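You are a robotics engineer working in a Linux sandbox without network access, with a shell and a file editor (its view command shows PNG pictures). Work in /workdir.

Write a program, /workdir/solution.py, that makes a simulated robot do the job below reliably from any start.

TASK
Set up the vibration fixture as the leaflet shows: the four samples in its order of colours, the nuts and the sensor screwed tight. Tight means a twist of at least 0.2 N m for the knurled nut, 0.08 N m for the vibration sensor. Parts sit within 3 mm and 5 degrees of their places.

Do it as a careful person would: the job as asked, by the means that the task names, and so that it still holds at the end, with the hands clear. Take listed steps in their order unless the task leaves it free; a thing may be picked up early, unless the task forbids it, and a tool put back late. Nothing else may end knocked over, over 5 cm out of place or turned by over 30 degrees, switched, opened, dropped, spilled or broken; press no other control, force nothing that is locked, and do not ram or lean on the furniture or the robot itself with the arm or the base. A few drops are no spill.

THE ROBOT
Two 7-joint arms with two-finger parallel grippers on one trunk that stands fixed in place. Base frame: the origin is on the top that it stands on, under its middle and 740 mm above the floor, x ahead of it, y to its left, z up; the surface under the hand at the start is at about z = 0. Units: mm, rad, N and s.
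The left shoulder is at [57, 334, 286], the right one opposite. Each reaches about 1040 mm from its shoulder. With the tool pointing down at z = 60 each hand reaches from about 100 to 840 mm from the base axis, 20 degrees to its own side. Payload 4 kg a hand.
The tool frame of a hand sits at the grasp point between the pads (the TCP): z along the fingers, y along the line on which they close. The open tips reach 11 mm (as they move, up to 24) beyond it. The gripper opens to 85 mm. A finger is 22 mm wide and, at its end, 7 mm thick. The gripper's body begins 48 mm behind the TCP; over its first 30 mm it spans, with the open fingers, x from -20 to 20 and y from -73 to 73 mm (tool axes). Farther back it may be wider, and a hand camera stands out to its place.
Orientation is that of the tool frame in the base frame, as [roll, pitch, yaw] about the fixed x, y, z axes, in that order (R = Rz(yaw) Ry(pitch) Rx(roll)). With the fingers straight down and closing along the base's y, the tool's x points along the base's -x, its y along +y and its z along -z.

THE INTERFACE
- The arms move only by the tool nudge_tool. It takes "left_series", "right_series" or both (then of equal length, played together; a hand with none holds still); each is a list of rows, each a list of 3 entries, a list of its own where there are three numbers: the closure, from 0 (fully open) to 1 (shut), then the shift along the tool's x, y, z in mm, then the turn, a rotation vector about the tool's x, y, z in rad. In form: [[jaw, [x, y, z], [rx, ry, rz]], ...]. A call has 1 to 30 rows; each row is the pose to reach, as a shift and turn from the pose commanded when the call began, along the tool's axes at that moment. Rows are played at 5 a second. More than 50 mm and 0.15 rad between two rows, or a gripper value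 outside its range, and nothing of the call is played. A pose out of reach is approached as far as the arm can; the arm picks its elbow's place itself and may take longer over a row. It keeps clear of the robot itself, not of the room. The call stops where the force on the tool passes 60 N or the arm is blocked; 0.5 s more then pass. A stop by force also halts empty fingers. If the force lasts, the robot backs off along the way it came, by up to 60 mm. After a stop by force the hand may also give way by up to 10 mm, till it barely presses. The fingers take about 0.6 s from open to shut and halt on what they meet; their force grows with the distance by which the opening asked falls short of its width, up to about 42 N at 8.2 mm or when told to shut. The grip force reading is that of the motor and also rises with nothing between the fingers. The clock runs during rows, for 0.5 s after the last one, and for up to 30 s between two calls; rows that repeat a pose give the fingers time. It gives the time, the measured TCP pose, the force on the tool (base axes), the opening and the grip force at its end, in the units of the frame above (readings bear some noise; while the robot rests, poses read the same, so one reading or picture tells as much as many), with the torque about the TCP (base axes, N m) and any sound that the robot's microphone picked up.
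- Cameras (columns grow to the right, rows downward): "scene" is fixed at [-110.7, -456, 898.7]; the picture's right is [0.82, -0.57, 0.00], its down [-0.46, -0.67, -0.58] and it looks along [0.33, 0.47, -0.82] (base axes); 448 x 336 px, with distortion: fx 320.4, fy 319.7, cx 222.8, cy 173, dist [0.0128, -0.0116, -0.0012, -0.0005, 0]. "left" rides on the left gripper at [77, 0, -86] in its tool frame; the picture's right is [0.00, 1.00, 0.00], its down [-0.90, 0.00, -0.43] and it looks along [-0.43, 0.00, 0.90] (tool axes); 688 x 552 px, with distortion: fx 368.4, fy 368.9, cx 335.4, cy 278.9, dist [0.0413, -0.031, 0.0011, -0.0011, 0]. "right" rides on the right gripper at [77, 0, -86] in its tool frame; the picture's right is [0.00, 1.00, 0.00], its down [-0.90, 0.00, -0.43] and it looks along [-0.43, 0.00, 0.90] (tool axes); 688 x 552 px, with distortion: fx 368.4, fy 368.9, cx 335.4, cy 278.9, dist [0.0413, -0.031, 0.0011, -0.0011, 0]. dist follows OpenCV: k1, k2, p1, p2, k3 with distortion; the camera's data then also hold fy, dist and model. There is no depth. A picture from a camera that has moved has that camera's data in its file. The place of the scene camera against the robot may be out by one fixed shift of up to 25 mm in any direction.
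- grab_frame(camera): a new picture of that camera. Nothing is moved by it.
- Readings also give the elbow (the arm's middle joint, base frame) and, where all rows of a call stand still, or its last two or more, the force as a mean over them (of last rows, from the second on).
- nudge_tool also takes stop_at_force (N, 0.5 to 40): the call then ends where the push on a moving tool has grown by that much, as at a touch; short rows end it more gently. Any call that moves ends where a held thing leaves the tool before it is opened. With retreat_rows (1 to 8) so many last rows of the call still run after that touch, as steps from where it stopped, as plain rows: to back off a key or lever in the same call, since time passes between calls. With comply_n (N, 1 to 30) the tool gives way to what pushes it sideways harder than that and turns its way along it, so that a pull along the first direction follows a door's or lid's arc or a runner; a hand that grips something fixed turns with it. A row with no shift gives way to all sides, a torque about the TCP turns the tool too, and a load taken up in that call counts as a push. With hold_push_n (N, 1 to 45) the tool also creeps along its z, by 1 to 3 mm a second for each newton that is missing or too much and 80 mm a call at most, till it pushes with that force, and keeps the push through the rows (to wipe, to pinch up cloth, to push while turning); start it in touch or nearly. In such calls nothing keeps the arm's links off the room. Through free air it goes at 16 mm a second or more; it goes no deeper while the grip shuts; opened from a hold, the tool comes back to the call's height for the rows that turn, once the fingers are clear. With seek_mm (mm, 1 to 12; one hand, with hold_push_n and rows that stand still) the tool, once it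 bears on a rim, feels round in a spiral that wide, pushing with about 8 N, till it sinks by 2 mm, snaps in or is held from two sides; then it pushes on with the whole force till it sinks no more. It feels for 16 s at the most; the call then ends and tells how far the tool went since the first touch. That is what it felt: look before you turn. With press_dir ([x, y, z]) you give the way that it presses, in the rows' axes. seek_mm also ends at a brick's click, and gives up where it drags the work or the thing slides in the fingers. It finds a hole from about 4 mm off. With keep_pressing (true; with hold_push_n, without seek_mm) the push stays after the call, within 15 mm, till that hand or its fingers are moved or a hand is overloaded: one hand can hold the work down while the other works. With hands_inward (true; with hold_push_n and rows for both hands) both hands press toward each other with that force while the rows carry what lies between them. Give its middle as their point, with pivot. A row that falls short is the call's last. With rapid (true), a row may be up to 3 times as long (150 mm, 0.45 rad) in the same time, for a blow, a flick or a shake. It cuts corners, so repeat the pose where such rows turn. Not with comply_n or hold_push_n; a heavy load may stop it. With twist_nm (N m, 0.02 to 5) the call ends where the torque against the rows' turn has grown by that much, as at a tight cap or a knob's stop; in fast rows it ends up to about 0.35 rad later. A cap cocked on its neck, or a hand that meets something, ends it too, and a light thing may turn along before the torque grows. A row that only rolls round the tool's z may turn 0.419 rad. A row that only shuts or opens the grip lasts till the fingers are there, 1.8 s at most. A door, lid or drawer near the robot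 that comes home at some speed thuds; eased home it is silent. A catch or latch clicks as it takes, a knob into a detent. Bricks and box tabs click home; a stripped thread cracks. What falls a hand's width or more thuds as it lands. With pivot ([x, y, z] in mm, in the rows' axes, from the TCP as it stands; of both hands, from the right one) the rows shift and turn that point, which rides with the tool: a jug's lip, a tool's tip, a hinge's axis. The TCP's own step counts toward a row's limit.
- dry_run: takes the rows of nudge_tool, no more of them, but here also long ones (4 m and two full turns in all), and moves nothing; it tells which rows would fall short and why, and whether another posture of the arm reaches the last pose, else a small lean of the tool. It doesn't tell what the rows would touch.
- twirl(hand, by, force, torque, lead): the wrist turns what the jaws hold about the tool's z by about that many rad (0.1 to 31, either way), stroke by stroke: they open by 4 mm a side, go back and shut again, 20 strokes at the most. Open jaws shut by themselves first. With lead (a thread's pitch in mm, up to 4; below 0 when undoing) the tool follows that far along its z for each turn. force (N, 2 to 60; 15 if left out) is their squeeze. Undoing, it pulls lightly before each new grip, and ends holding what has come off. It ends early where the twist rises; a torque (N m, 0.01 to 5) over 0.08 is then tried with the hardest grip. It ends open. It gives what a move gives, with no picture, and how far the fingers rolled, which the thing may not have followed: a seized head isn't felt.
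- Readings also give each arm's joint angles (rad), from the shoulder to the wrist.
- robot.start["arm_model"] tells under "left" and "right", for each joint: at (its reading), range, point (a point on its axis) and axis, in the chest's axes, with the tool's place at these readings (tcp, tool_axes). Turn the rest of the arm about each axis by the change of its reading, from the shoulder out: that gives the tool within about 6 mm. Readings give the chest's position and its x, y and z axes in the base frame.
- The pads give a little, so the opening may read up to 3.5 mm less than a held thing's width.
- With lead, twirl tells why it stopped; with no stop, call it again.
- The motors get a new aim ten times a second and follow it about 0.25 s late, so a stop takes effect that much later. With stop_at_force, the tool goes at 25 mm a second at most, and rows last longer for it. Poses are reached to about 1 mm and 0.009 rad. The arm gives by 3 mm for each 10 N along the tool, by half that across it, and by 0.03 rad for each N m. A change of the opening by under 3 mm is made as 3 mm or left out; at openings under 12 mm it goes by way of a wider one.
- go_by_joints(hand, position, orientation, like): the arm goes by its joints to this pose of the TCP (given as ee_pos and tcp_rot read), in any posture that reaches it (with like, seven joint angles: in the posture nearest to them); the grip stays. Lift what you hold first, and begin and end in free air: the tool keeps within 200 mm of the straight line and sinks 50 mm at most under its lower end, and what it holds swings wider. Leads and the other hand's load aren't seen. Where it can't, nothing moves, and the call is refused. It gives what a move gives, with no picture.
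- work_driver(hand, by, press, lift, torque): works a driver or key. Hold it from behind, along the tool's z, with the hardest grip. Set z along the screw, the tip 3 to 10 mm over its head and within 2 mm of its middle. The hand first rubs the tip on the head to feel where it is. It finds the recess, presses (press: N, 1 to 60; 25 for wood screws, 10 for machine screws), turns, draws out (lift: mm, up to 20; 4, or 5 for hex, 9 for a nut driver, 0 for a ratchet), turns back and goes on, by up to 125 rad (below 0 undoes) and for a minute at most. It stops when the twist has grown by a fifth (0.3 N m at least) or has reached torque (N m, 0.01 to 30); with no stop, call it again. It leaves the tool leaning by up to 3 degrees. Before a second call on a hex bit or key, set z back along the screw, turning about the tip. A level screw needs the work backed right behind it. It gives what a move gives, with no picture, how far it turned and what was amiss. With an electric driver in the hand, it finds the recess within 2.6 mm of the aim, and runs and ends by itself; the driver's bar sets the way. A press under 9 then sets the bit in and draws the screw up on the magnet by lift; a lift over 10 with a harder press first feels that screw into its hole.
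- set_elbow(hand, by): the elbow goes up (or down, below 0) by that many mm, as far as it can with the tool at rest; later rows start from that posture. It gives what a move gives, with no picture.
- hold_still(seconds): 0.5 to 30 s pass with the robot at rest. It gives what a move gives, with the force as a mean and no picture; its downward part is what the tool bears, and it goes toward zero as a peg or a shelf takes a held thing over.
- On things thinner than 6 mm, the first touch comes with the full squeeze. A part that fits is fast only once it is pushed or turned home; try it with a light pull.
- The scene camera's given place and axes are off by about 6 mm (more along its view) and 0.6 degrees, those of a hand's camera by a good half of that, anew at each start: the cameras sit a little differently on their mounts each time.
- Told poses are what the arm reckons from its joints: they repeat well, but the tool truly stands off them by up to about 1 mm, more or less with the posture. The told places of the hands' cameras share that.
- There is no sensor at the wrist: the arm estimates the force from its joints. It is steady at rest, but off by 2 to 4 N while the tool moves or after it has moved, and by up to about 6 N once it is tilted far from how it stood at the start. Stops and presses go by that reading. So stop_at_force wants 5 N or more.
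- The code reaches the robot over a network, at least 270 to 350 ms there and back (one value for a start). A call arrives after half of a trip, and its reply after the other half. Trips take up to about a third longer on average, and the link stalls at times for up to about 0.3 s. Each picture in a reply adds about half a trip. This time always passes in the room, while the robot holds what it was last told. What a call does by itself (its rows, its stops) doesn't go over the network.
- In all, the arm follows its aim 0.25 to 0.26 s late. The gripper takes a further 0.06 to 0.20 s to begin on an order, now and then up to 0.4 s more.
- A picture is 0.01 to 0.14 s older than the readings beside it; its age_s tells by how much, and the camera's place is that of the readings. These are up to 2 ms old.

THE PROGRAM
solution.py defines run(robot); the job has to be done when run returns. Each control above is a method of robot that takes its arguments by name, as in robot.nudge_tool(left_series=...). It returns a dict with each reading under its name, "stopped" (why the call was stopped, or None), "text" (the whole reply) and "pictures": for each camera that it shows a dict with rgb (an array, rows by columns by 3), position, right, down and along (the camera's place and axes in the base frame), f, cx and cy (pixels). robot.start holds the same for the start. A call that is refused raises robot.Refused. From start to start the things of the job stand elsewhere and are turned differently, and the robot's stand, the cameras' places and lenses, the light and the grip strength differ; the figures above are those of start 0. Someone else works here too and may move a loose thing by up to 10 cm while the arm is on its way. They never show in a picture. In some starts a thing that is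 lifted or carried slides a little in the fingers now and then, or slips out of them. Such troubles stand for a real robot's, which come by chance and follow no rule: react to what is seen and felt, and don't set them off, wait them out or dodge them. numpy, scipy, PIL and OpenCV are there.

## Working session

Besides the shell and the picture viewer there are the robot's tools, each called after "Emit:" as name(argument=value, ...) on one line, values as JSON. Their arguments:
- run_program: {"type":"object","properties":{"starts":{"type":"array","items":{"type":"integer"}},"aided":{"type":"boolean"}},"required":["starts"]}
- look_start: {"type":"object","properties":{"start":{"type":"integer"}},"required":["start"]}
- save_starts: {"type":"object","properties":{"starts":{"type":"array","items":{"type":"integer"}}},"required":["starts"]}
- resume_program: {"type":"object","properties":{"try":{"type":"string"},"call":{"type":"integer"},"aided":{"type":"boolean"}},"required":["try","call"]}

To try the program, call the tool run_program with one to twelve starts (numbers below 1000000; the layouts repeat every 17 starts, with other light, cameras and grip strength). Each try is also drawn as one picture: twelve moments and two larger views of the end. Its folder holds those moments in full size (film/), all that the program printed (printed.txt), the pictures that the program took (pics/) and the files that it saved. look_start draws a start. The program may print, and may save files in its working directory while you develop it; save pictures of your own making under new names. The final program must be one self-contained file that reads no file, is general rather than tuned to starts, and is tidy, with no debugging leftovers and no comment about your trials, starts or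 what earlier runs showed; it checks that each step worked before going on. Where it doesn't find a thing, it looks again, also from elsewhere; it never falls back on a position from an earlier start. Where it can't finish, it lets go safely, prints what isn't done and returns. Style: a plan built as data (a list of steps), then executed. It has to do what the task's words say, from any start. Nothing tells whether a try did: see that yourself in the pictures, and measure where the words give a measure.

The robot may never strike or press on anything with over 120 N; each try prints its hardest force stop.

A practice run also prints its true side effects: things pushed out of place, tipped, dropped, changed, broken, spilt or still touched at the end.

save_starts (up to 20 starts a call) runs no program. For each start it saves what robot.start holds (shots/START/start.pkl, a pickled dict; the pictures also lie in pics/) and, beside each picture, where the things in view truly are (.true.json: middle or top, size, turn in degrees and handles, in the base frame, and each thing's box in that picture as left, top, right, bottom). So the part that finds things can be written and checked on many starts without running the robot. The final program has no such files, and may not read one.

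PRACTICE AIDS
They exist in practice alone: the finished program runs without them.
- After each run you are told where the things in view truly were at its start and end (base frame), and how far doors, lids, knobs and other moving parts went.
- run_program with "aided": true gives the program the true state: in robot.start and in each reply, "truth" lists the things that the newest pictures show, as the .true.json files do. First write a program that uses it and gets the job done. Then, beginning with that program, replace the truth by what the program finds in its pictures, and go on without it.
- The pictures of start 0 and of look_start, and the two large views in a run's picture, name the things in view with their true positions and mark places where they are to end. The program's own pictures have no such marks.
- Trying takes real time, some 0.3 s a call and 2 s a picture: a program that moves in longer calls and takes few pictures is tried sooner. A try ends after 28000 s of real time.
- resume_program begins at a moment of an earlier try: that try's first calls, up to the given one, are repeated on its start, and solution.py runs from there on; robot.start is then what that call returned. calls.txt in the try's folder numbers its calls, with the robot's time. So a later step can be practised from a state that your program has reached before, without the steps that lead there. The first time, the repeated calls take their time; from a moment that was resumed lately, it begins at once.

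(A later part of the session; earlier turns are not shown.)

```bash
cd /workdir; ls dev dev/src; wc -l dev/src/*.py; cat dev/build.sh; cat dev/src/a_geometry.py dev/src/b_body.py
```

```text
dev:
base.py
build.sh
cal0.pkl
cal0.py
ed.py
ev_plan.py
ev_spot.py
g0.py
hooks.py
lefts.png
lib.py
m1.png
m2.png
m3.png
mont.py
resume.py
scenes.png
sf.py
sf2.py
src
src_013b
t.py
t2.py
tab.py
x_steps.py
x_survey.py

dev/src:
a_geometry.py
b_body.py
c_shapes.py
d_vision.py
e_arm.py
f_parts.py
g_cell.py
h_handling.py
i_job.py
  179 dev/src/a_geometry.py
  121 dev/src/b_body.py
  147 dev/src/c_shapes.py
  322 dev/src/d_vision.py
  256 dev/src/e_arm.py
  130 dev/src/f_parts.py
  246 dev/src/g_cell.py
  270 dev/src/h_handling.py
  308 dev/src/i_job.py
 1979 total
#!/bin/bash
# usage: build.sh [extra files]
cd /workdir; cat dev/src/*.py "$@" > solution.py; python3 -c "import ast;ast.parse(open('solution.py').read())" && wc -l solution.py
"""Sets up the vibration fixture as its leaflet shows.

The hand cameras are calibrated on the hole pattern of the base plate, the parts are found by
fitting their shapes to the pictures, and the job is a list of steps (see `plan`) that are
carried out and checked one by one. Units: mm, rad, N. Poses are 4 x 4 matrices.
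"""
import itertools
from collections import namedtuple
from contextlib import suppress
from dataclasses import dataclass, field
from functools import cached_property, partial

import cv2
import numpy as np
from numpy.linalg import inv, norm
from scipy.optimize import least_squares
from scipy.spatial import ConvexHull
from scipy.spatial.transform import Rotation

PI = np.pi
RANDOM = np.random.default_rng(0)


class Trouble(Exception):
    """Something did not work out; the step that met it may be tried again."""


class NoWay(Trouble):
    """An arm can't get to a pose."""


# ---------------------------------------------------------------------------------------------
# Geometry
# ---------------------------------------------------------------------------------------------

def frame(position=(0, 0, 0), turn=(0, 0, 0)):
    """Pose, or stack of poses, from a position and a rotation vector."""
    position, turn = np.broadcast_arrays(np.asarray(position, float), np.asarray(turn, float))
    pose = np.tile(np.eye(4), position.shape[:-1] + (1, 1))
    pose[..., :3, :3] = Rotation.from_rotvec(np.array(turn)).as_matrix()
    pose[..., :3, 3] = position
    return pose


def shift(x=0, y=0, z=0):
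    return frame((x, y, z))


def about(x=0, y=0, z=0):
    return frame(turn=(x, y, z))


def apply(pose, points):
    """Points (n, 3) carried by a pose or by each of a stack of poses."""
    return np.asarray(points) @ np.swapaxes(pose[..., :3, :3], -1, -2) + pose[..., None, :3, 3]


def origin(pose):
    return pose[..., :3, 3]


def turn_of(pose):
    return Rotation.from_matrix(pose[..., :3, :3]).as_rotvec()


def heading(pose):
    return np.arctan2(pose[1, 0], pose[0, 0])


def wrap(angle):
    return (angle + PI) % (2 * PI) - PI


def gap(first, second):
    """Distance and angle between two poses."""
    between = inv(first) @ second
    return norm(origin(between)), norm(turn_of(between))


def moved_to(pose, position):
    return shift(*(position - origin(pose))) @ pose


def mean_pose(poses):
    return frame(origin(poses).mean(0), Rotation.from_matrix(poses[:, :3, :3]).mean().as_rotvec())


def round_about(count, axis=(0, 0, 1)):
    return frame(turn=np.arange(count)[:, None] * 2 * PI / count * np.array(axis))


def pointing_down(yaw=0, pitch=0, roll=0):
    """Tool orientation. At yaw 0 the camera is on the robot's side and looks ahead;
    a positive pitch swings the fingers away from the camera's side."""
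    return about(z=yaw) @ about(y=-pitch) @ about(x=roll) @ about(y=PI)


def station(tool, near_yaw=0.0):
    """A tool pose as x, y, z, the turn about the vertical and two components of the lean from it."""
    axis = np.cross(tool[:3, 2], (0, 0, 1))
    lean = axis / max(norm(axis), 1e-9) * np.arccos(np.clip(-tool[2, 2], -1, 1))
    yaw = heading(frame(turn=-lean) @ tool @ about(y=PI))
    return np.r_[origin(tool), near_yaw + wrap(yaw - near_yaw), lean[:2]]


def through(stations, step=30.0, turn_step=0.12):
    """Evenly spaced tool poses from the first station (left out) through the others."""
    points = []
    for start, end in zip(stations, stations[1:]):
        way = end - start
        count = int(np.ceil(max(norm(way[:3]) / step, (abs(way[3]) + norm(way[4:])) / turn_step, 1e-6)))
        points += [start + way * row / count for row in range(1, count + 1)]
    points = np.array(points)
    return (frame(points[:, :3], np.c_[points[:, 4:], np.zeros(len(points))])
            @ frame(turn=points[:, 3:4] * (0, 0, 1)) @ about(y=PI))


def glide(start, *goals, step=30.0):
    """Tool poses along straight lines from the start through the goals."""
    stations = [station(start)]
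    for goal in goals:
        stations.append(station(goal, stations[-1][3]))
    return through(stations, step)


Box = namedtuple("Box", "pose half radius", defaults=(0.0,))
Box.__doc__ = "An obstacle: a box with these half sizes, grown all round by a radius."


def box(low, high, radius=0.0):
    low, high = np.array(low, float), np.array(high, float)
    return Box(frame((low + high) / 2), (high - low) / 2, radius)


def rod(start, end, radius):
    start, end = np.array(start, float), np.array(end, float)
    turn = Rotation.align_vectors([end - start], [(0, 0, 1)])[0].as_rotvec()
    return Box(frame((start + end) / 2, turn), np.array((0, 0, norm(end - start) / 2)), radius)


def placed(pose, boxes):
    return [Box(pose @ one.pose, one.half, one.radius) for one in boxes]


def clearance(centres, radii, boxes, enough=60.0):
    """Least distance, up to `enough`, from each set of balls (..., n, 3) to the boxes."""
    sets = centres.reshape(-1, *centres.shape[-2:])
    least = np.full(len(sets), enough)
    columns = np.ascontiguousarray(sets.transpose(2, 0, 1), np.float32)
    low, high = (columns - radii).min(2).T, (columns + radii).max(2).T
    for one in boxes:
        axes, middle = one.pose[:3, :3], origin(one.pose)
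        reach = np.abs(axes) @ one.half + one.radius + least[:, None]
        near = ((low < middle + reach) & (high > middle - reach)).all(1)
        if near.any():
            local = np.tensordot(axes.T.astype(np.float32), columns[:, near], 1)
            out = np.abs(local - (middle @ axes)[:, None, None]) - one.half[:, None, None]
            distance = np.sqrt((np.maximum(out, 0) ** 2).sum(0)) + np.minimum(out.max(0), 0)
            least[near] = np.minimum(least[near], (distance - radii).min(1) - one.radius)
    return least.reshape(centres.shape[:-2])


def hidden(eye, points, boxes, margin=0.0):
    """Which of the points have a box between them and the eye, or lie in one."""
    found = np.zeros(len(points), bool)
    rays = np.ascontiguousarray((points - eye).T)
    directions = rays / (np.sqrt((rays ** 2).sum(0)) + 1e-9)
    for one in boxes:
        half, towards = one.half + one.radius + margin, origin(one.pose) - eye
        slack = towards @ towards - half @ half
        near = np.flatnonzero(towards @ directions > (np.sqrt(slack) if slack > 0 else -np.inf))
        if len(near):
            middle, way = towards @ one.pose[:3, :3], one.pose[:3, :3].T @ rays[:, near] + 1e-9
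            low, high = (middle - half)[:, None] / way, (middle + half)[:, None] / way
            enter, leave = np.minimum(low, high).max(0), np.maximum(low, high).min(0)
            found[near] |= (enter < leave) & (enter < 1) & (leave > 0)
    return found


# ---------------------------------------------------------------------------------------------
# The robot's body
# ---------------------------------------------------------------------------------------------

SIDE = {"left": 1, "right": -1}
UPPER_ARM, FOREARM, WRIST_TO_TCP = 421.0, 314.0, 310.0
JOINT_LIMIT = np.array((3.054, 2.199, 3.054, 2.531, 3.054, 2.042, 3.054))
SWIVELS = np.radians(np.arange(-75, 76, 15))
FULL_OPENING = 85.0
CAMERA_AT = np.array((77.0, 0.0, -86.0))

MAST = [Box(shift(z=10), np.array((0, 0, 15.0)), 48), box((-85, -15, 92), (70, 15, 106), 14),
        rod((6, 0, 100), (-158, 0, 718), 22), rod((-150, 0, 790), (-90, 0, 810), 70)]


def shoulder(side):
    return np.array((60.0, 330.0 * SIDE[side], 286.0))


def column(side):
    """The fixed foot of an arm, and the shoulder that turns on it."""
    x, y, z = shoulder(side)
    return [rod((x, y, 0), (x, y, z), 47), box((x - 62, y - 30, 0), (x, y + 30, 120)),
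            rod((x, y, z - 45), (x, y, z), 62)]


def tip_reach(opening):
    """How far the finger tips stand out beyond the TCP."""
    return np.sqrt(57.15 ** 2 - (opening / 2 - 4.9) ** 2) - 32.6


def finger_boxes(opening):
    """The gripper as the hand camera sees it, in the tool frame."""
    tip, inner = tip_reach(opening), opening / 2
    one = [box((-11.7, inner - 0.3, tip - 38), (11.7, inner + 8, tip - 1.5)),
           box((-9, inner + 5, tip - 40), (9, inner + 15, tip - 8)),
           box((-14, inner + 2, tip - 58), (14, inner + 26, tip - 38)),
           box((-20, inner - 2, -80), (20, inner + 24, tip - 50)),
           box((-14, inner + 16, -90), (14, 78, tip - 48))]
    return one + placed(about(z=PI), one) + [box((-38, -42, -140), (38, 42, -74))]


def hand_balls(opening):
    """Centres and radii of balls that fill the hand up to the wrist, in the tool frame."""
    tip, inner = tip_reach(opening), opening / 2
    half = [(x, inner + 3.5, tip - back, 3.5) for x in (-7.5, -2.5, 2.5, 7.5) for back in (3.5, 9, 17, 26, 35)]
    half += [(x, inner + 8, tip - back, 5) for x in (-3, 3) for back in (16, 24, 32)]
    half += [(0, inner + 13, tip - 47, 13), (0, inner + 17, tip - 62, 16), (0, 55, -72, 19), (0, 25, -68, 20),
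             (55, 22, -155, 25)]
    balls = half + [(x, -y, z, radius) for x, y, z, radius in half]
    balls += [(82, 0, -98, 22), (58, 0, -115, 20), (0, 0, -WRIST_TO_TCP, 52)]
    balls += [(0, 0, z, 40) for z in (-105, -140, -180, -220, -265)]
    balls = np.array(balls, float)
    return balls[:, :3], balls[:, 3]


def euler_zyz(turns, sign):
    """The angles of three joints (roll, bend, roll) for these rotations, with the bend's sign given."""
    return (np.arctan2(sign * turns[..., 1, 2], sign * turns[..., 0, 2]),
            sign * np.arccos(np.clip(turns[..., 2, 2], -1, 1)),
            np.arctan2(sign * turns[..., 2, 1], -sign * turns[..., 2, 0]))


def postures(side, tools):
    """Joint angles (n, swivels, 7) and elbows for n tool poses, with the elbow up; and the wrists."""
    wrist = origin(tools) - WRIST_TO_TCP * tools[:, :3, 2]
    reach = wrist - shoulder(side)
    length = norm(reach, axis=1, keepdims=True)
    along = reach / length
    length = np.clip(length, UPPER_ARM - FOREARM + 1, UPPER_ARM + FOREARM - 1)
    across = np.cross(along, (0, 0, 1.0))
    across /= norm(across, axis=1, keepdims=True) + 1e-9
    foot = (UPPER_ARM ** 2 - FOREARM ** 2 + length ** 2) / (2 * length)
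    out = np.cos(SWIVELS)[:, None] * np.cross(across, along)[:, None] + np.sin(SWIVELS)[:, None] * across[:, None]
    upper = ((foot * along)[:, None] + np.sqrt(UPPER_ARM ** 2 - foot ** 2)[:, None] * out) / UPPER_ARM
    lower = ((length * along)[:, None] - UPPER_ARM * upper) / FOREARM
    hinge = np.cross(upper, lower)
    hinge /= norm(hinge, axis=-1, keepdims=True)
    upper_axes = np.stack((np.cross(hinge, upper), hinge, upper), -1)
    lower_axes = np.stack((np.cross(hinge, lower), hinge, lower), -1)
    in_wrist = np.swapaxes(lower_axes, -1, -2) @ (tools[:, None, :3, :3] * (-1, -1, 1))
    ahead, aside = (upper[..., :2] * along[:, None, :2]).sum(-1), (upper * across[:, None]).sum(-1)
    first = euler_zyz(upper_axes, np.where(ahead > -0.5 * np.abs(aside), 1, -1))
    last = euler_zyz(in_wrist, np.where(in_wrist[..., 0, 2] > -0.6 * np.abs(in_wrist[..., 1, 2]), 1, -1))
    bend = np.arccos(np.clip((upper * lower).sum(-1), -1, 1))
    sign = SIDE[side]
    joints = np.stack((*first, bend, *last), -1) * (-sign, 1, sign, 1, sign, 1, sign)
    return joints, shoulder(side) + UPPER_ARM * upper, wrist


def rated_postures(side, tools, robot, room):
    """The strain of each posture for each tool pose (inf if it can't be taken), and the postures.
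    The arm picks its elbow's place with no regard to the room, so all likely places must clear it."""
    joints, elbow, wrist = postures(side, tools)
    share = np.linspace(0, 1, 6)[:, None]
    upper = shoulder(side) + share[1:] * (elbow - shoulder(side))[..., None, :]
    lower = elbow[..., None, :] + share[1:] * (wrist[:, None] - elbow)[..., None, :]
    links = np.concatenate((upper, lower), -2)
    free = np.minimum(clearance(links, 48.0, robot), clearance(links[:, 2:-2:2], 60.0, room).min(1, keepdims=True))
    spare = (JOINT_LIMIT - np.abs(joints)) / (1, 1, 1, 0.3, 1, 0.6, 2.0)
    lean = joints[:, len(SWIVELS) // 2, 1:2]
    bearing = np.abs(np.arctan2(*(wrist - shoulder(side)).T[1::-1]))[:, None]
    shortfalls = (8 * (np.maximum(0.6 - spare, 0) ** 2).sum(-1), 0.6 * SWIVELS ** 2, (1 - free / 60) ** 2,
                  6 * (0.4 - joints[..., 5]).clip(0, 0.4), 6 * (0.7 - joints[..., 3]).clip(0),
                  10 * (0.25 - lean).clip(0), 3 * (bearing - 1.7).clip(0))
    barred = ((spare.min(-1) < 0.08) | (free < 0) | (joints[..., 3] < 0.3) | (elbow[..., 2] < 380)
              | (lean < -0.1) | (bearing > 2.4))
    return np.where(barred, np.inf, sum(shortfalls)), joints


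def strain_along(strain, joints, first_roll):
    """The least strain with which the arm follows a way without its last joint passing its stop.
    Each pose that it can't take counts 1000; the last one counts much, as the arm is to work there."""
    neighbours = np.abs(SWIVELS - SWIVELS[:, None]) < 0.3
    total, roll = np.zeros(len(SWIVELS)), np.full(len(SWIVELS), first_roll)
    for cost, next_roll in zip(np.where(np.isinf(strain), 1000, strain), joints[..., 6]):
        total = cost + np.where(neighbours & (np.abs(next_roll[:, None] - roll) < 4.5), total, np.inf).min(1)
        roll = next_roll
    return (total + 12 * (cost - cost.min()).clip(max=10)).min()
```

```bash
cd /workdir; cat dev/src/c_shapes.py dev/src/d_vision.py
```

```text
# ---------------------------------------------------------------------------------------------
# The shapes of the things
# ---------------------------------------------------------------------------------------------

class Solid:
    """A convex piece of a thing, and the material that it looks like (None if that can't be relied on)."""

    def __init__(self, points, look):
        self.points, self.look = np.array(points, float), look
        self.hull = ConvexHull(self.points)
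        self.planes = np.unique(self.hull.equations.round(6), axis=0)

    def depth(self, points):
        return -(points @ self.planes[:, :3].T + self.planes[:, 3]).max(1)

    def hides(self, eye, points):
        start = self.planes[:, :3] @ eye + self.planes[:, 3] + 0.1
        rate = (points - eye) @ self.planes[:, :3].T + 1e-12
        crossing = -start / rate
        enter = np.where(rate < 0, crossing, 0).max(1)
        return enter < np.where(rate > 0, crossing, 1).min(1).clip(max=1)

    def coloured(self, pose, eye):
        """The corners of the faces that show the material. Bright metal mirrors the table,
        save for the faces that mirror what is above."""
        points = apply(pose, self.points)
        if self.look != "steel":
            return points
        normals, ray = self.hull.equations[:, :3] @ pose[:3, :3].T, points.mean(0) - eye
        facing = normals @ ray
        return points[np.unique(self.hull.simplices[(facing < 0) & (ray[2] > 2 * facing * normals[:, 2])])]

    def edges(self, spacing):
        """Rows of: a point on an edge, the edge's direction, and the normals of its two faces."""
        rows = []
        for face, (corners, neighbours) in enumerate(zip(self.hull.simplices, self.hull.neighbors)):
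            for opposite, other in enumerate(neighbours):
                first, second = self.hull.equations[[face, other], :3]
                if other > face and first @ second < 0.9999:
                    start, end = self.points[np.delete(corners, opposite)]
                    count = int(norm(end - start) / spacing + RANDOM.random())
                    rows += [np.r_[start + (end - start) * (k + 0.5) / count, (end - start) / norm(end - start),
                                   first, second] for k in range(count)]
        return np.array(rows)


def cuboid(low, high, look):
    return Solid(list(itertools.product(*zip(low, high))), look)


def turned(profile, look, sides=32, at=np.eye(4)):
    """A round or many-sided piece about z, from pairs of corner radius and height."""
    angles = (np.arange(sides) + 0.5) * 2 * PI / sides
    return Solid(apply(at, [(r * np.cos(a), r * np.sin(a), z) for r, z in profile for a in angles]), look)


class Shape:
    """A thing made of convex pieces. Holes are rims (x, y, z, radius, +1 on top or -1 below)."""

    def __init__(self, solids, holes=(), spacing=2.5):
        self.solids = solids
        angles = np.arange(20) * PI / 10
        circle = np.c_[np.cos(angles), np.sin(angles), 0 * angles]
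        self.rims = [((x, y, z) + radius * circle, np.array((0, 0, facing))) for x, y, z, radius, facing in holes]
        self.boxes = [box(solid.points.min(0), solid.points.max(0)) for solid in solids]
        self.corners = np.vstack([solid.points for solid in solids])
        self.radius = norm(self.corners, axis=1).max()
        edges = []
        for solid in solids:
            rows = solid.edges(spacing)
            for other in solids:
                if other is not solid:
                    rows = rows[other.depth(rows[:, :3]) < -0.05]
            edges.append(rows)
        for rim, facing in self.rims:
            edges.append(np.c_[rim, np.roll(circle, 5, 0), 0 * rim + facing, 0 * rim])
        self.edges = np.vstack(edges)
        cells = (self.edges[:, :3] // 7).astype(int)
        self.skin = self.edges[np.unique(cells, axis=0, return_index=True)[1], :3]

    def outline(self, eye):
        """Points and directions of the edges that show from the eye, in the shape's own frame."""
        points, directions, first, second = np.hsplit(self.edges, 4)
        faces = [((eye - points) * normal).sum(1) > 0 for normal in (first, second)]
        shown = (faces[0] != faces[1]) | (faces[0] & ((first * second).sum(1) < 0.85))
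        points, directions = points[shown], directions[shown]
        free = ~np.any([solid.hides(eye, points) for solid in self.solids], axis=0)
        return points[free], directions[free]


STUD_U, STUD_V, STUD_TOP = 32.0, 96.0, 54.0
VEES = (63.0, 21.0, -21.0, -63.0)
PLATE_TOP = 18.0
BLOCK_AT, SLOT_AT = (-86.0, 45.0), (-90.0, -50.0)
STUDS = [(u, v) for u in (STUD_U, -STUD_U) for v in (STUD_V, -STUD_V)]
PLATE_DOTS = np.array([(u, v, 0.0) for u in (0, -58) for v in range(-100, 101, 25)])
LENGTHWISE = about(y=PI / 2)


def plate_shape():
    """Its origin is on the top face between the studs; x points to the back, y to the left."""
    (block_u, block_v), (slot_u, slot_v) = BLOCK_AT, SLOT_AT
    stud = ((4, 0), (4, STUD_TOP - 1.5), (3.2, STUD_TOP))
    return Shape([cuboid((-106, -120, -PLATE_TOP), (56, 120, 0), "grey"),
                  cuboid((slot_u - 4.8, slot_v - 28.7, 0), (slot_u + 4.8, slot_v + 28.7, 15), "black")]
                 + [turned(stud, "grey", 16, shift(u, v)) for u, v in STUDS]
                 + [turned(((3, 0), (3, 12)), "grey", 16, shift(block_u, block_v + v)) for v in (-14, 14)],
                 [(u, v, 0, 1.7, 1) for u, v, _ in PLATE_DOTS])


def saddle_shape():
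    marks = (108, *VEES, -108)
    solids = [cuboid((-108, -11, -10), (108, 11, 0), "black")]
    for high, low in zip(marks, marks[1:]):
        top = (low + 10 * (low > -108), high - 10 * (high < 108))
        solids.append(Solid([(x, y, z) for y in (-11, 11) for z, span in ((0, (low, high)), (10, top)) for x in span],
                            "black"))
    return Shape(solids, [(x, 0, 10 * up, 4.4, up) for x in (-STUD_V, STUD_V) for up in (1, -1)], 3.0)


def sample_shape(colour):
    return Shape([turned(((14.6, -13), (14.6, 13)), colour, 8, LENGTHWISE)]
                 + [turned(((9, 13 * end), (9, 44.3 * end)), "grey", at=LENGTHWISE) for end in (1, -1)]
                 + [turned(((7.9, 44.3 * end), (4.2, 56.5 * end)), colour, at=LENGTHWISE) for end in (1, -1)])


PLATE, SADDLE = plate_shape(), saddle_shape()
BAR = Shape([cuboid((-108, -11, -6), (108, 11, 6), "gold")],
            [(x, 0, 6 * up, 4.4, up) for x in (-STUD_V, STUD_V) for up in (1, -1)], 3.0)
NUT = Shape([turned(((12.9, -2.6), (12.2, 7.5)), "steel"), turned(((7.5, -7.5), (7.5, -2.6)), None, 16)],
            [(0, 0, 7.5 * up, 4.0, up) for up in (1, -1)], 2.0)
BLOCK = Shape([cuboid((-23, -12, -10), (23, 12, 10), "blue"), turned(((2.5, 10), (2.5, 17)), None, 16)],
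              [(x, 0, 10 * up, 3.3, up) for x in (-14, 14) for up in (1, -1)], 2.0)
SENSOR = Shape([turned(((11, -13), (11, -4)), "steel", 6), turned(((9, -4), (9, 12.5)), "steel"),
                turned(((3, 12.5), (3, 19.5)), "gold", 16)], [(0, 0, -13, 3.0, -1)], 1.5)
TAG = Shape([cuboid((-25, -1.5, -22.5), (25, 1.5, 22.5), "yellow")], spacing=2.0)
HOLDER = Shape([cuboid((-34, -18, -30.5), (34, 18, -22.5), None), cuboid((-28.7, -4.8, -22.5), (28.7, 4.8, -7.5), None)])
TAG_IN_HOLDER = Shape([cuboid((-25, -1.5, -7.5), (25, 1.5, 22.5), "yellow"), *HOLDER.solids])

# The leaflet's origin is the middle of its lower edge; x points away from the reader.
LEANING = about(y=PI / 6)
LEAFLET = Shape([Solid(apply(LEANING, list(itertools.product((0, 2), (-210, 210), (0, 306)))), "white")], spacing=8.0)
LEAFLET_STAND = placed(LEANING, [box((0, -210, 0), (4, 210, 306), 2)]) + [
    box((0, -210, 0), (195, 210, 3)), box((80, -210, 0), (190, 210, 130)), box((140, -210, 0), (170, 210, 240))]
PANEL_AT, PANEL_SCALE = (-102.0, 60.0), 0.42


# ---------------------------------------------------------------------------------------------
# Pictures
# ---------------------------------------------------------------------------------------------

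# Ranges of lightness, warmth and greenness, each as the logarithm of a ratio to the table's.
MATERIALS = {
    "table": ((-0.5, -0.07, -0.04), (0.5, 0.07, 0.04)),
    "grey": ((-0.9, -0.5, -0.15), (3, -0.1, 0.06)),
    "steel": ((-1.0, -0.5, -0.15), (3, -0.08, 0.06)),
    "white": ((-0.15, -0.4, -0.15), (3, -0.08, 0.06)),
    "black": ((-5, -0.6, -0.2), (-0.6, -0.04, 0.1)),
    "red": ((-5, 0.4, -2), (3, 3, -0.25)),
    "blue": ((-1.6, -3, -0.4), (3, -0.55, 0.2)),
    "green": ((-5, -3, 0.25), (3, -0.2, 2)),
    "gold": ((-5, 0.25, 0.06), (3, 3, 0.36)),
    "yellow": ((-5, 0.3, 0.2), (3, 3, 2)),
}


def told_camera(picture):
    return np.r_[np.c_[picture["right"], picture["down"], picture["along"], picture["position"]], [(0, 0, 0, 1)]]


class View:
    """A picture from a hand camera, with the place of the camera and of what blocks its sight."""

    def __init__(self, picture, arm, tool, opening, screens):
        self.rgb, self.arm, self.tool, self.told = picture["rgb"], arm, tool, told_camera(picture)
        self.focal = np.array((picture["f"], picture.get("fy", picture["f"])))
        self.centre = np.array((picture["cx"], picture["cy"]))
        self.distortion = np.array(picture.get("dist", np.zeros(5)), float)
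        self.screens = placed(tool, finger_boxes(opening)) + screens
        self.tones = cv2.GaussianBlur(np.log(self.rgb.astype(np.float32) + 25), (0, 0), 0.7)

    @property
    def camera(self):
        return self.told @ self.arm.mount

    @property
    def eye(self):
        return origin(self.camera)

    def project(self, points, camera=None):
        camera = self.camera if camera is None else camera
        local = (points - origin(camera)) @ camera[:3, :3]
        depth = np.maximum(local[..., 2], 1e-3)
        x, y = np.clip(local[..., 0] / depth, -1.3, 1.3), np.clip(local[..., 1] / depth, -1.3, 1.3)
        k1, k2, p1, p2, k3 = self.distortion
        r2 = x * x + y * y
        scale = 1 + r2 * (k1 + r2 * (k2 + r2 * k3))
        bent = (x * scale + 2 * p1 * x * y + p2 * (r2 + 2 * x * x), y * scale + p1 * (r2 + 2 * y * y) + 2 * p2 * x * y)
        return np.stack(bent, -1) * self.focal + self.centre

    def on_level(self, pixels, height):
        """Where the rays through these pixels meet a level plane."""
        matrix = np.r_[np.c_[np.diag(self.focal), self.centre], [(0, 0, 1)]]
        flat = cv2.undistortPoints(np.asarray(pixels, np.float32).reshape(-1, 1, 2), matrix, self.distortion)[:, 0]
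        rays = np.c_[flat, np.ones(len(flat))] @ self.camera[:3, :3].T
        return self.eye + rays * ((height - self.eye[2]) / np.minimum(rays[:, 2:], -0.02))

    def shows(self, points, screens=(), border=3):
        pixels = self.project(points)
        inside = (pixels > border).all(1) & (pixels < np.array(self.rgb.shape[1::-1]) - 1 - border).all(1)
        inside[inside] = ~hidden(self.eye, points[inside], self.screens + list(screens), 0.3)
        return inside

    def sight(self, height, screens=()):
        """A mask of the pixels in which the level at this height is not blocked."""
        rows, columns = self.rgb.shape[:2]
        grid = np.mgrid[1.5:columns:4, 1.5:rows:4].T
        points = self.on_level(grid.reshape(-1, 2), height)
        free = ~hidden(self.eye, points, self.screens + list(screens), 1.0)
        return cv2.resize(free.reshape(grid.shape[:2]).astype(np.float32), (columns, rows))

    @cached_property
    def colours(self):
        """Lightness, warmth and greenness of each pixel, against those of the table near it."""
        tones = cv2.GaussianBlur(np.log(self.rgb.astype(np.float32) + 12), (0, 0), 1.0)
        colours = tones @ np.array(((1 / 3, 1, -0.5), (1 / 3, 0, 1), (1 / 3, -1, -0.5)), np.float32)
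        if self.arm.table_colour is None:
            samples = colours[self.sight(0) > 0.9][::7]
            typical = samples[np.argsort(samples[:, 1])[int(0.75 * len(samples))]]
            for _ in range(4):
                typical = np.median(samples[(np.abs(samples - typical) < (0.5, 0.07, 0.04)).all(1)], axis=0)
            self.arm.table_colour = typical
        colours -= self.arm.table_colour
        table = cv2.inRange(colours, *MATERIALS["table"]) / np.float32(255)
        overall = (table * colours[..., 0]).sum() / (table.sum() + 100)
        nearby = [cv2.blur(image, (61, 61)) for image in (table * colours[..., 0], table)]
        colours[..., 0] -= (nearby[0] + 0.05 * overall) / (nearby[1] + 0.05)
        return colours

    @cached_property
    def materials(self):
        return {name: cv2.inRange(self.colours, *span) / np.float32(255) for name, span in MATERIALS.items()}


def read_at(image, pixels):
    """The image's values at an array (rows, columns, 2) of pixel positions."""
    return cv2.remap(image, pixels.astype(np.float32), None, cv2.INTER_LINEAR, borderMode=cv2.BORDER_REPLICATE)


def edge_profiles(view, shape, pose, axes, reach, screens):
    """For each edge point in view: the contrast along its normal, in half pixels, and the
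    pixels by which a shift or turn of the thing about the axes moves it along that normal."""
    points, directions = shape.outline(apply(inv(pose), [view.eye])[0])
    points, directions = apply(pose, points), directions @ pose[:3, :3].T
    shown = view.shows(points, screens)
    points, directions = points[shown], directions[shown]
    if not len(points):
        return np.zeros((0, 4 * reach + 1)), np.zeros((0, 6))
    pixels = view.project(points)
    tangent = view.project(points + 0.1 * directions) - pixels
    tangent /= norm(tangent, axis=1, keepdims=True) + 1e-9
    normal = tangent[:, ::-1] * (1, -1)
    steps = np.arange(-2 * reach - 1, 2 * reach + 2)[:, None] / 2
    line = pixels[:, None] + steps * normal[:, None]
    tones = sum(read_at(view.tones, line + side * tangent[:, None]) for side in (-1.2, 0, 1.2)) / 3
    change = tones[:, 2:] - tones[:, :-2]
    contrast = np.sqrt(change.mean(-1) ** 2 + 4 * change.var(-1))
    motions = [np.broadcast_to(axis, points.shape) for axis in axes.T]
    motions += [np.cross(axis, points - origin(pose)) for axis in axes.T]
    rates = [((view.project(points + 0.002 * motion) - pixels) * normal).sum(1) / 0.002 for motion in motions]
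    return contrast, np.array(rates).T


def fit_edges(views, shape, pose, spread, axes=np.eye(3), screens=()):
    """Lays the shape's edges onto those in the pictures. The spread says how far the pose may be
    off, along and about the axes. Gives the pose and the share of edge points that found an edge,
    with those counted apart that fix the pose along the first axis and along the second."""
    spread, total, support = np.array(spread, float), np.zeros(6), 0.0
    for reach in (14, 4, 3):
        found = [edge_profiles(view, shape, pose, axes, reach, screens) for view in views]
        contrast, rates = (np.vstack(part) for part in zip(*found))
        if len(rates) < 15:
            return pose, 0.0
        rates, strength = rates * spread, contrast / (contrast + 0.06)
        offsets = np.arange(-2 * reach, 2 * reach + 1) / 2
        step = best_guess(strength, rates, reach) if reach > 5 else np.zeros(6)
        left, middle, right = contrast[:, :-2], contrast[:, 1:-1], contrast[:, 2:]
        peaks = np.where((middle >= left) & (middle > right), strength[:, 1:-1], 0)
        places = offsets[1:-1] + 0.25 * (left - right) / np.minimum(left - 2 * middle + right, -1e-9)
        rows = np.arange(len(rates))
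        for width in (1.5, 1.0, 0.7, 0.7):
            liking = peaks ** 2 * np.exp(-0.5 * ((places - (rates @ step)[:, None]) / width) ** 2)
            best = liking.argmax(1)
            weighted = rates.T * liking[rows, best]
            step = np.linalg.solve(weighted @ rates + np.eye(6), weighted @ places[rows, best].clip(-reach, reach) - total)
        bearing = np.c_[np.ones(len(rates)), rates[:, :2] ** 2 + 1e-9]
        shares = (liking[rows, best] > 0.07) @ bearing / bearing.sum(0)
        support = (shares[0] + shares.min()) / 2
        total += step
        move = step * spread
        pose = moved_to(frame(turn=axes @ move[3:]) @ pose, origin(pose) + axes @ move[:3])
    return pose, support


def best_guess(strength, rates, reach):
    """The step, in units of the spread, that puts the most contrast under the edge points."""
    smooth = cv2.GaussianBlur(strength.astype(np.float32), (7, 1), 1.5) ** 2
    smooth = np.pad(smooth, ((0, 0), (1, 1)), constant_values=np.median(smooth))
    picked = RANDOM.permutation(len(rates))[:250]
    guesses = RANDOM.normal(0, 1, (2500, 6)) * RANDOM.choice((0.3, 1), (2500, 1))
    for scatter in (0.3, 0.15, 0.07, 0):
        columns = np.clip(np.rint(2 * (guesses @ rates[picked].T + reach)).astype(int) + 1, 0, smooth.shape[1] - 1)
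        score = smooth[picked, columns].mean(1) * (1 - 0.004 * (guesses ** 2).sum(1))
        leaders = guesses[np.argsort(-score)[:30]]
        guesses = np.vstack((leaders, np.repeat(leaders, 30, 0) + RANDOM.normal(0, scatter, (900, 6))))
    return leaders[0]


def silhouettes(view, shape, pose):
    """The material and the outline in the picture of each piece of the shape, the lowest first,
    and the outlines of the holes that show."""
    def drawn(points):
        return cv2.convexHull(view.project(points).astype(np.float32))[:, 0]

    solids = sorted(shape.solids, key=lambda solid: apply(pose, solid.points)[:, 2].max())
    pieces = [(solid.look, solid.coloured(pose, view.eye)) for solid in solids]
    eye = apply(inv(pose), [view.eye])[0]
    return ([(look, drawn(points)) for look, points in pieces if look and len(points)],
            [drawn(apply(pose, rim)) for rim, facing in shape.rims if (eye - rim[0]) @ facing > 0])


def cut_out(image, corner, scale, size):
    matrix = scale * np.c_[np.eye(2), -corner]
    return cv2.warpAffine(image, matrix, tuple(int(length) for length in size), flags=cv2.INTER_LINEAR)


def match(view, sight, shape, pose, slack, least_shown=0.75):
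    """Slides the shape's silhouette over the picture by up to `slack` mm. Gives how well its
    materials fill it and end at its rim (1 at best), and the pose where they do so best."""
    pieces, holes = silhouettes(view, shape, pose)
    if not pieces:
        return 0.0, pose
    corners = np.vstack([outline for _, outline in pieces])
    scale = min(1.0, 80 / np.ptp(corners, axis=0).max())
    hull = cv2.convexHull(corners)
    rim = max(2, round(scale * cv2.contourArea(hull) / (cv2.arcLength(hull, True) + 1)))
    corner = corners.min(0) - (rim + 2) / scale
    size = np.ceil(scale * np.ptp(corners, axis=0)).astype(int) + 2 * rim + 5
    looks = list({look for look, _ in pieces})
    labels = np.zeros(size[::-1], np.uint8)
    for label, outline in [(looks.index(look) + 1, outline) for look, outline in pieces] + [(0, one) for one in holes]:
        cv2.fillConvexPoly(labels, np.rint(16 * scale * (outline - corner)).astype(np.int32), label, shift=4)
    body = (labels > 0).astype(np.uint8)
    outside = 1 - cv2.dilate(body, np.ones((3, 3)))
    slide = int(scale * slack * view.focal[0] / norm(view.eye - origin(pose)))
    window = partial(cut_out, corner=corner - slide / scale, scale=scale, size=size + 2 * slide)
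    free, gain, weights = window(sight), 0.0, np.zeros(labels.shape, np.float32)
    for index, look in enumerate(looks, 1):
        inside = (labels == index).astype(np.uint8)
        around = cv2.dilate(inside, cv2.getStructuringElement(cv2.MORPH_ELLIPSE, (2 * rim + 3,) * 2)) * outside
        weight = 1 / np.sqrt(inside.sum() + 10)
        weights += weight * inside
        gain += weight * cv2.matchTemplate(window(view.materials[look]) * free, np.float32(inside - 0.6 * around),
                                           cv2.TM_CCORR)
    score = gain / np.maximum(cv2.matchTemplate(free, weights, cv2.TM_CCORR), least_shown * weights.sum() + 1e-6)
    _, best, _, place = cv2.minMaxLoc(score)
    pixel = view.project(origin(pose))
    start, end = view.on_level([pixel, pixel + (np.array(place) - slide) / scale], origin(pose)[2])
    return best, shift(*(end - start)) @ pose


def patches(view, sight, look, height, size):
    """Points at this height where the picture shows the material over about this size."""
    pixels = size * view.focal[0] / (view.eye[2] - height)
    density = cv2.GaussianBlur(view.materials[look] * sight, (0, 0), np.clip(pixels / 4, 1.5, 20))
    density += 1e-4 * RANDOM.random(density.shape, np.float32)
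    peaks = (density > 0.4) & (density == cv2.dilate(density, np.ones((int(1.5 * pixels) | 1,) * 2)))
    return view.on_level(np.argwhere(peaks)[:, ::-1], height) if peaks.any() else np.zeros((0, 3))


def best_match(view, sight, shape, rest, point, turns, slack):
    """The best match of a shape that lies in the pose `rest`, turned, near this point."""
    def tried(centre, yaws, slack):
        poses = [shift(*centre[:2]) @ about(z=yaw) @ rest for yaw in yaws]
        found = [(*match(view, sight, shape, pose, slack), yaw) for pose, yaw in zip(poses, yaws)]
        return max(found, key=lambda one: one[0])

    score, pose, yaw = tried(point, turns, slack)
    if score > 0.2:
        step = turns[1] - turns[0] if len(turns) > 1 else 0.0
        score, pose, yaw = tried(origin(pose), np.unique(yaw + step * np.arange(-3, 4) / 4), 0.3 * slack)
    return score, pose


def dark_dots(view):
    """The middles of the small dark spots in the picture."""
    grey = cv2.cvtColor(view.rgb, cv2.COLOR_RGB2GRAY).astype(np.float32)
    ground = cv2.morphologyEx(cv2.GaussianBlur(grey, (0, 0), 0.8), cv2.MORPH_CLOSE,
                              cv2.getStructuringElement(cv2.MORPH_ELLIPSE, (17, 17)))
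    darkness = 1 - grey / (ground + 1)
    stats = cv2.connectedComponentsWithStats(((darkness > 0.22) & (ground > 60)).astype(np.uint8))[2]
    middles = [(-99, -99)]
    for x, y, width, height, area in stats[1:]:
        if area > max(4, 0.5 * width * height) and max(width, height) < 16 and min(x, y) > 2:
            moments = cv2.moments(np.clip(darkness[y - 2:y + height + 2, x - 2:x + width + 2] - 0.1, 0, 1))
            middles.append((x - 2 + moments["m10"] / moments["m00"], y - 2 + moments["m01"] / moments["m00"]))
    return np.array(middles)


def plate_dots(view, plate, screens=()):
    """The plate's holes that the picture shows, in the plate's frame, and their pixels."""
    dots, points = dark_dots(view), apply(plate, PLATE_DOTS)
    offsets = dots - view.project(points)[:, None]
    shown = view.shows(points, screens, border=10)
    near = offsets[shown][norm(offsets[shown], axis=2) < 8 * view.focal[0] / norm(view.eye - origin(plate))]
    misses = [norm(offsets - common, axis=2) for common in near] or [norm(offsets, axis=2)]
    miss = min(misses, key=lambda one: one.min(1).clip(0, 3).sum())
    paired = shown & (miss.min(1) < 3)
    return PLATE_DOTS[paired], dots[miss.argmin(1)[paired]]


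def calibrate(sightings, plate):
    """From views of the plate's holes: how the camera sits on its mount, and the plate's pose."""
    spread = np.array((4, 4, 7, 0.01, 0.01, 0.01, 20, 20, 0.1, 0.002, 0.002, 0.1))

    def poses(values):
        values = values * spread
        return frame(values[:3], values[3:6]), plate @ frame(values[6:9], values[9:])

    def errors(values):
        mount, pose = poses(values)
        return np.concatenate([(view.project(apply(pose, points), view.told @ mount) - pixels).ravel() / 0.5
                               for view, points, pixels in sightings] + [values])

    solution = least_squares(errors, np.zeros(12), loss="soft_l1")
    return *poses(solution.x), 0.5 * np.median(np.abs(solution.fun[:-12]))


def leaflet_behind(view, plate):
    """The pose that best puts the leaflet's lower edge between paper and table, and how well it does."""
    along = np.linspace(-204, 204, 24)
    probes = [(3, y, 5) for y in along] + [(-9, y, 0) for y in along] + [(0, y, 0) for y in (-222, 222)]
    grid = np.mgrid[110:280:4, -100:260:7, -0.24:0.25:0.02].reshape(3, -1).T
    poses = plate @ frame(np.c_[grid[:, :2], np.full(len(grid), -PLATE_TOP)], grid[:, 2:] * (0, 0, 1))
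    columns, rows = np.rint(view.project(apply(poses, probes))).astype(int).T
    paper, table = (cv2.blur(view.materials[look], (3, 3))[rows.clip(0, view.rgb.shape[0] - 1),
                                                           columns.clip(0, view.rgb.shape[1] - 1)].T
                    for look in ("white", "table"))
    score = 0.85 * (paper[:, :24] * table[:, 24:48]).mean(1) + 0.15 * table[:, 48:].mean(1)
    return poses[score.argmax()], score.max()


def colour_order(view, leaflet):
    """The samples' colours from left to right in the leaflet's view from above, or None if unclear."""
    up, left = np.mgrid[-25:25:0.5, -60:60:0.5]
    points = apply(leaflet @ LEANING, np.stack((0 * up, left + PANEL_AT[0], up + PANEL_AT[1]), -1).reshape(-1, 3))
    pixels = view.project(points).reshape(*up.shape, 2)
    shares = {look: read_at(view.materials[look], pixels) for look in ("gold", "red", "blue", "green")}
    bars = shares.pop("gold")
    if bars.mean() < 0.06 or not view.shows(points[::20]).all():
        return None
    shares["white"] = 1 - sum(shares.values())
    up, left = up - np.average(up, weights=bars), left - np.average(left, weights=bars)
    collars = [(np.abs(up) < 3.5) & (np.abs(left - PANEL_SCALE * vee) < 3) for vee in VEES]
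    order = [max(shares, key=lambda look: shares[look][collar].mean()) for collar in collars]
    clear = all(shares[look][collar].mean() > 0.6 for look, collar in zip(order, collars))
    return order if clear and len(set(order)) == len(VEES) else None
```

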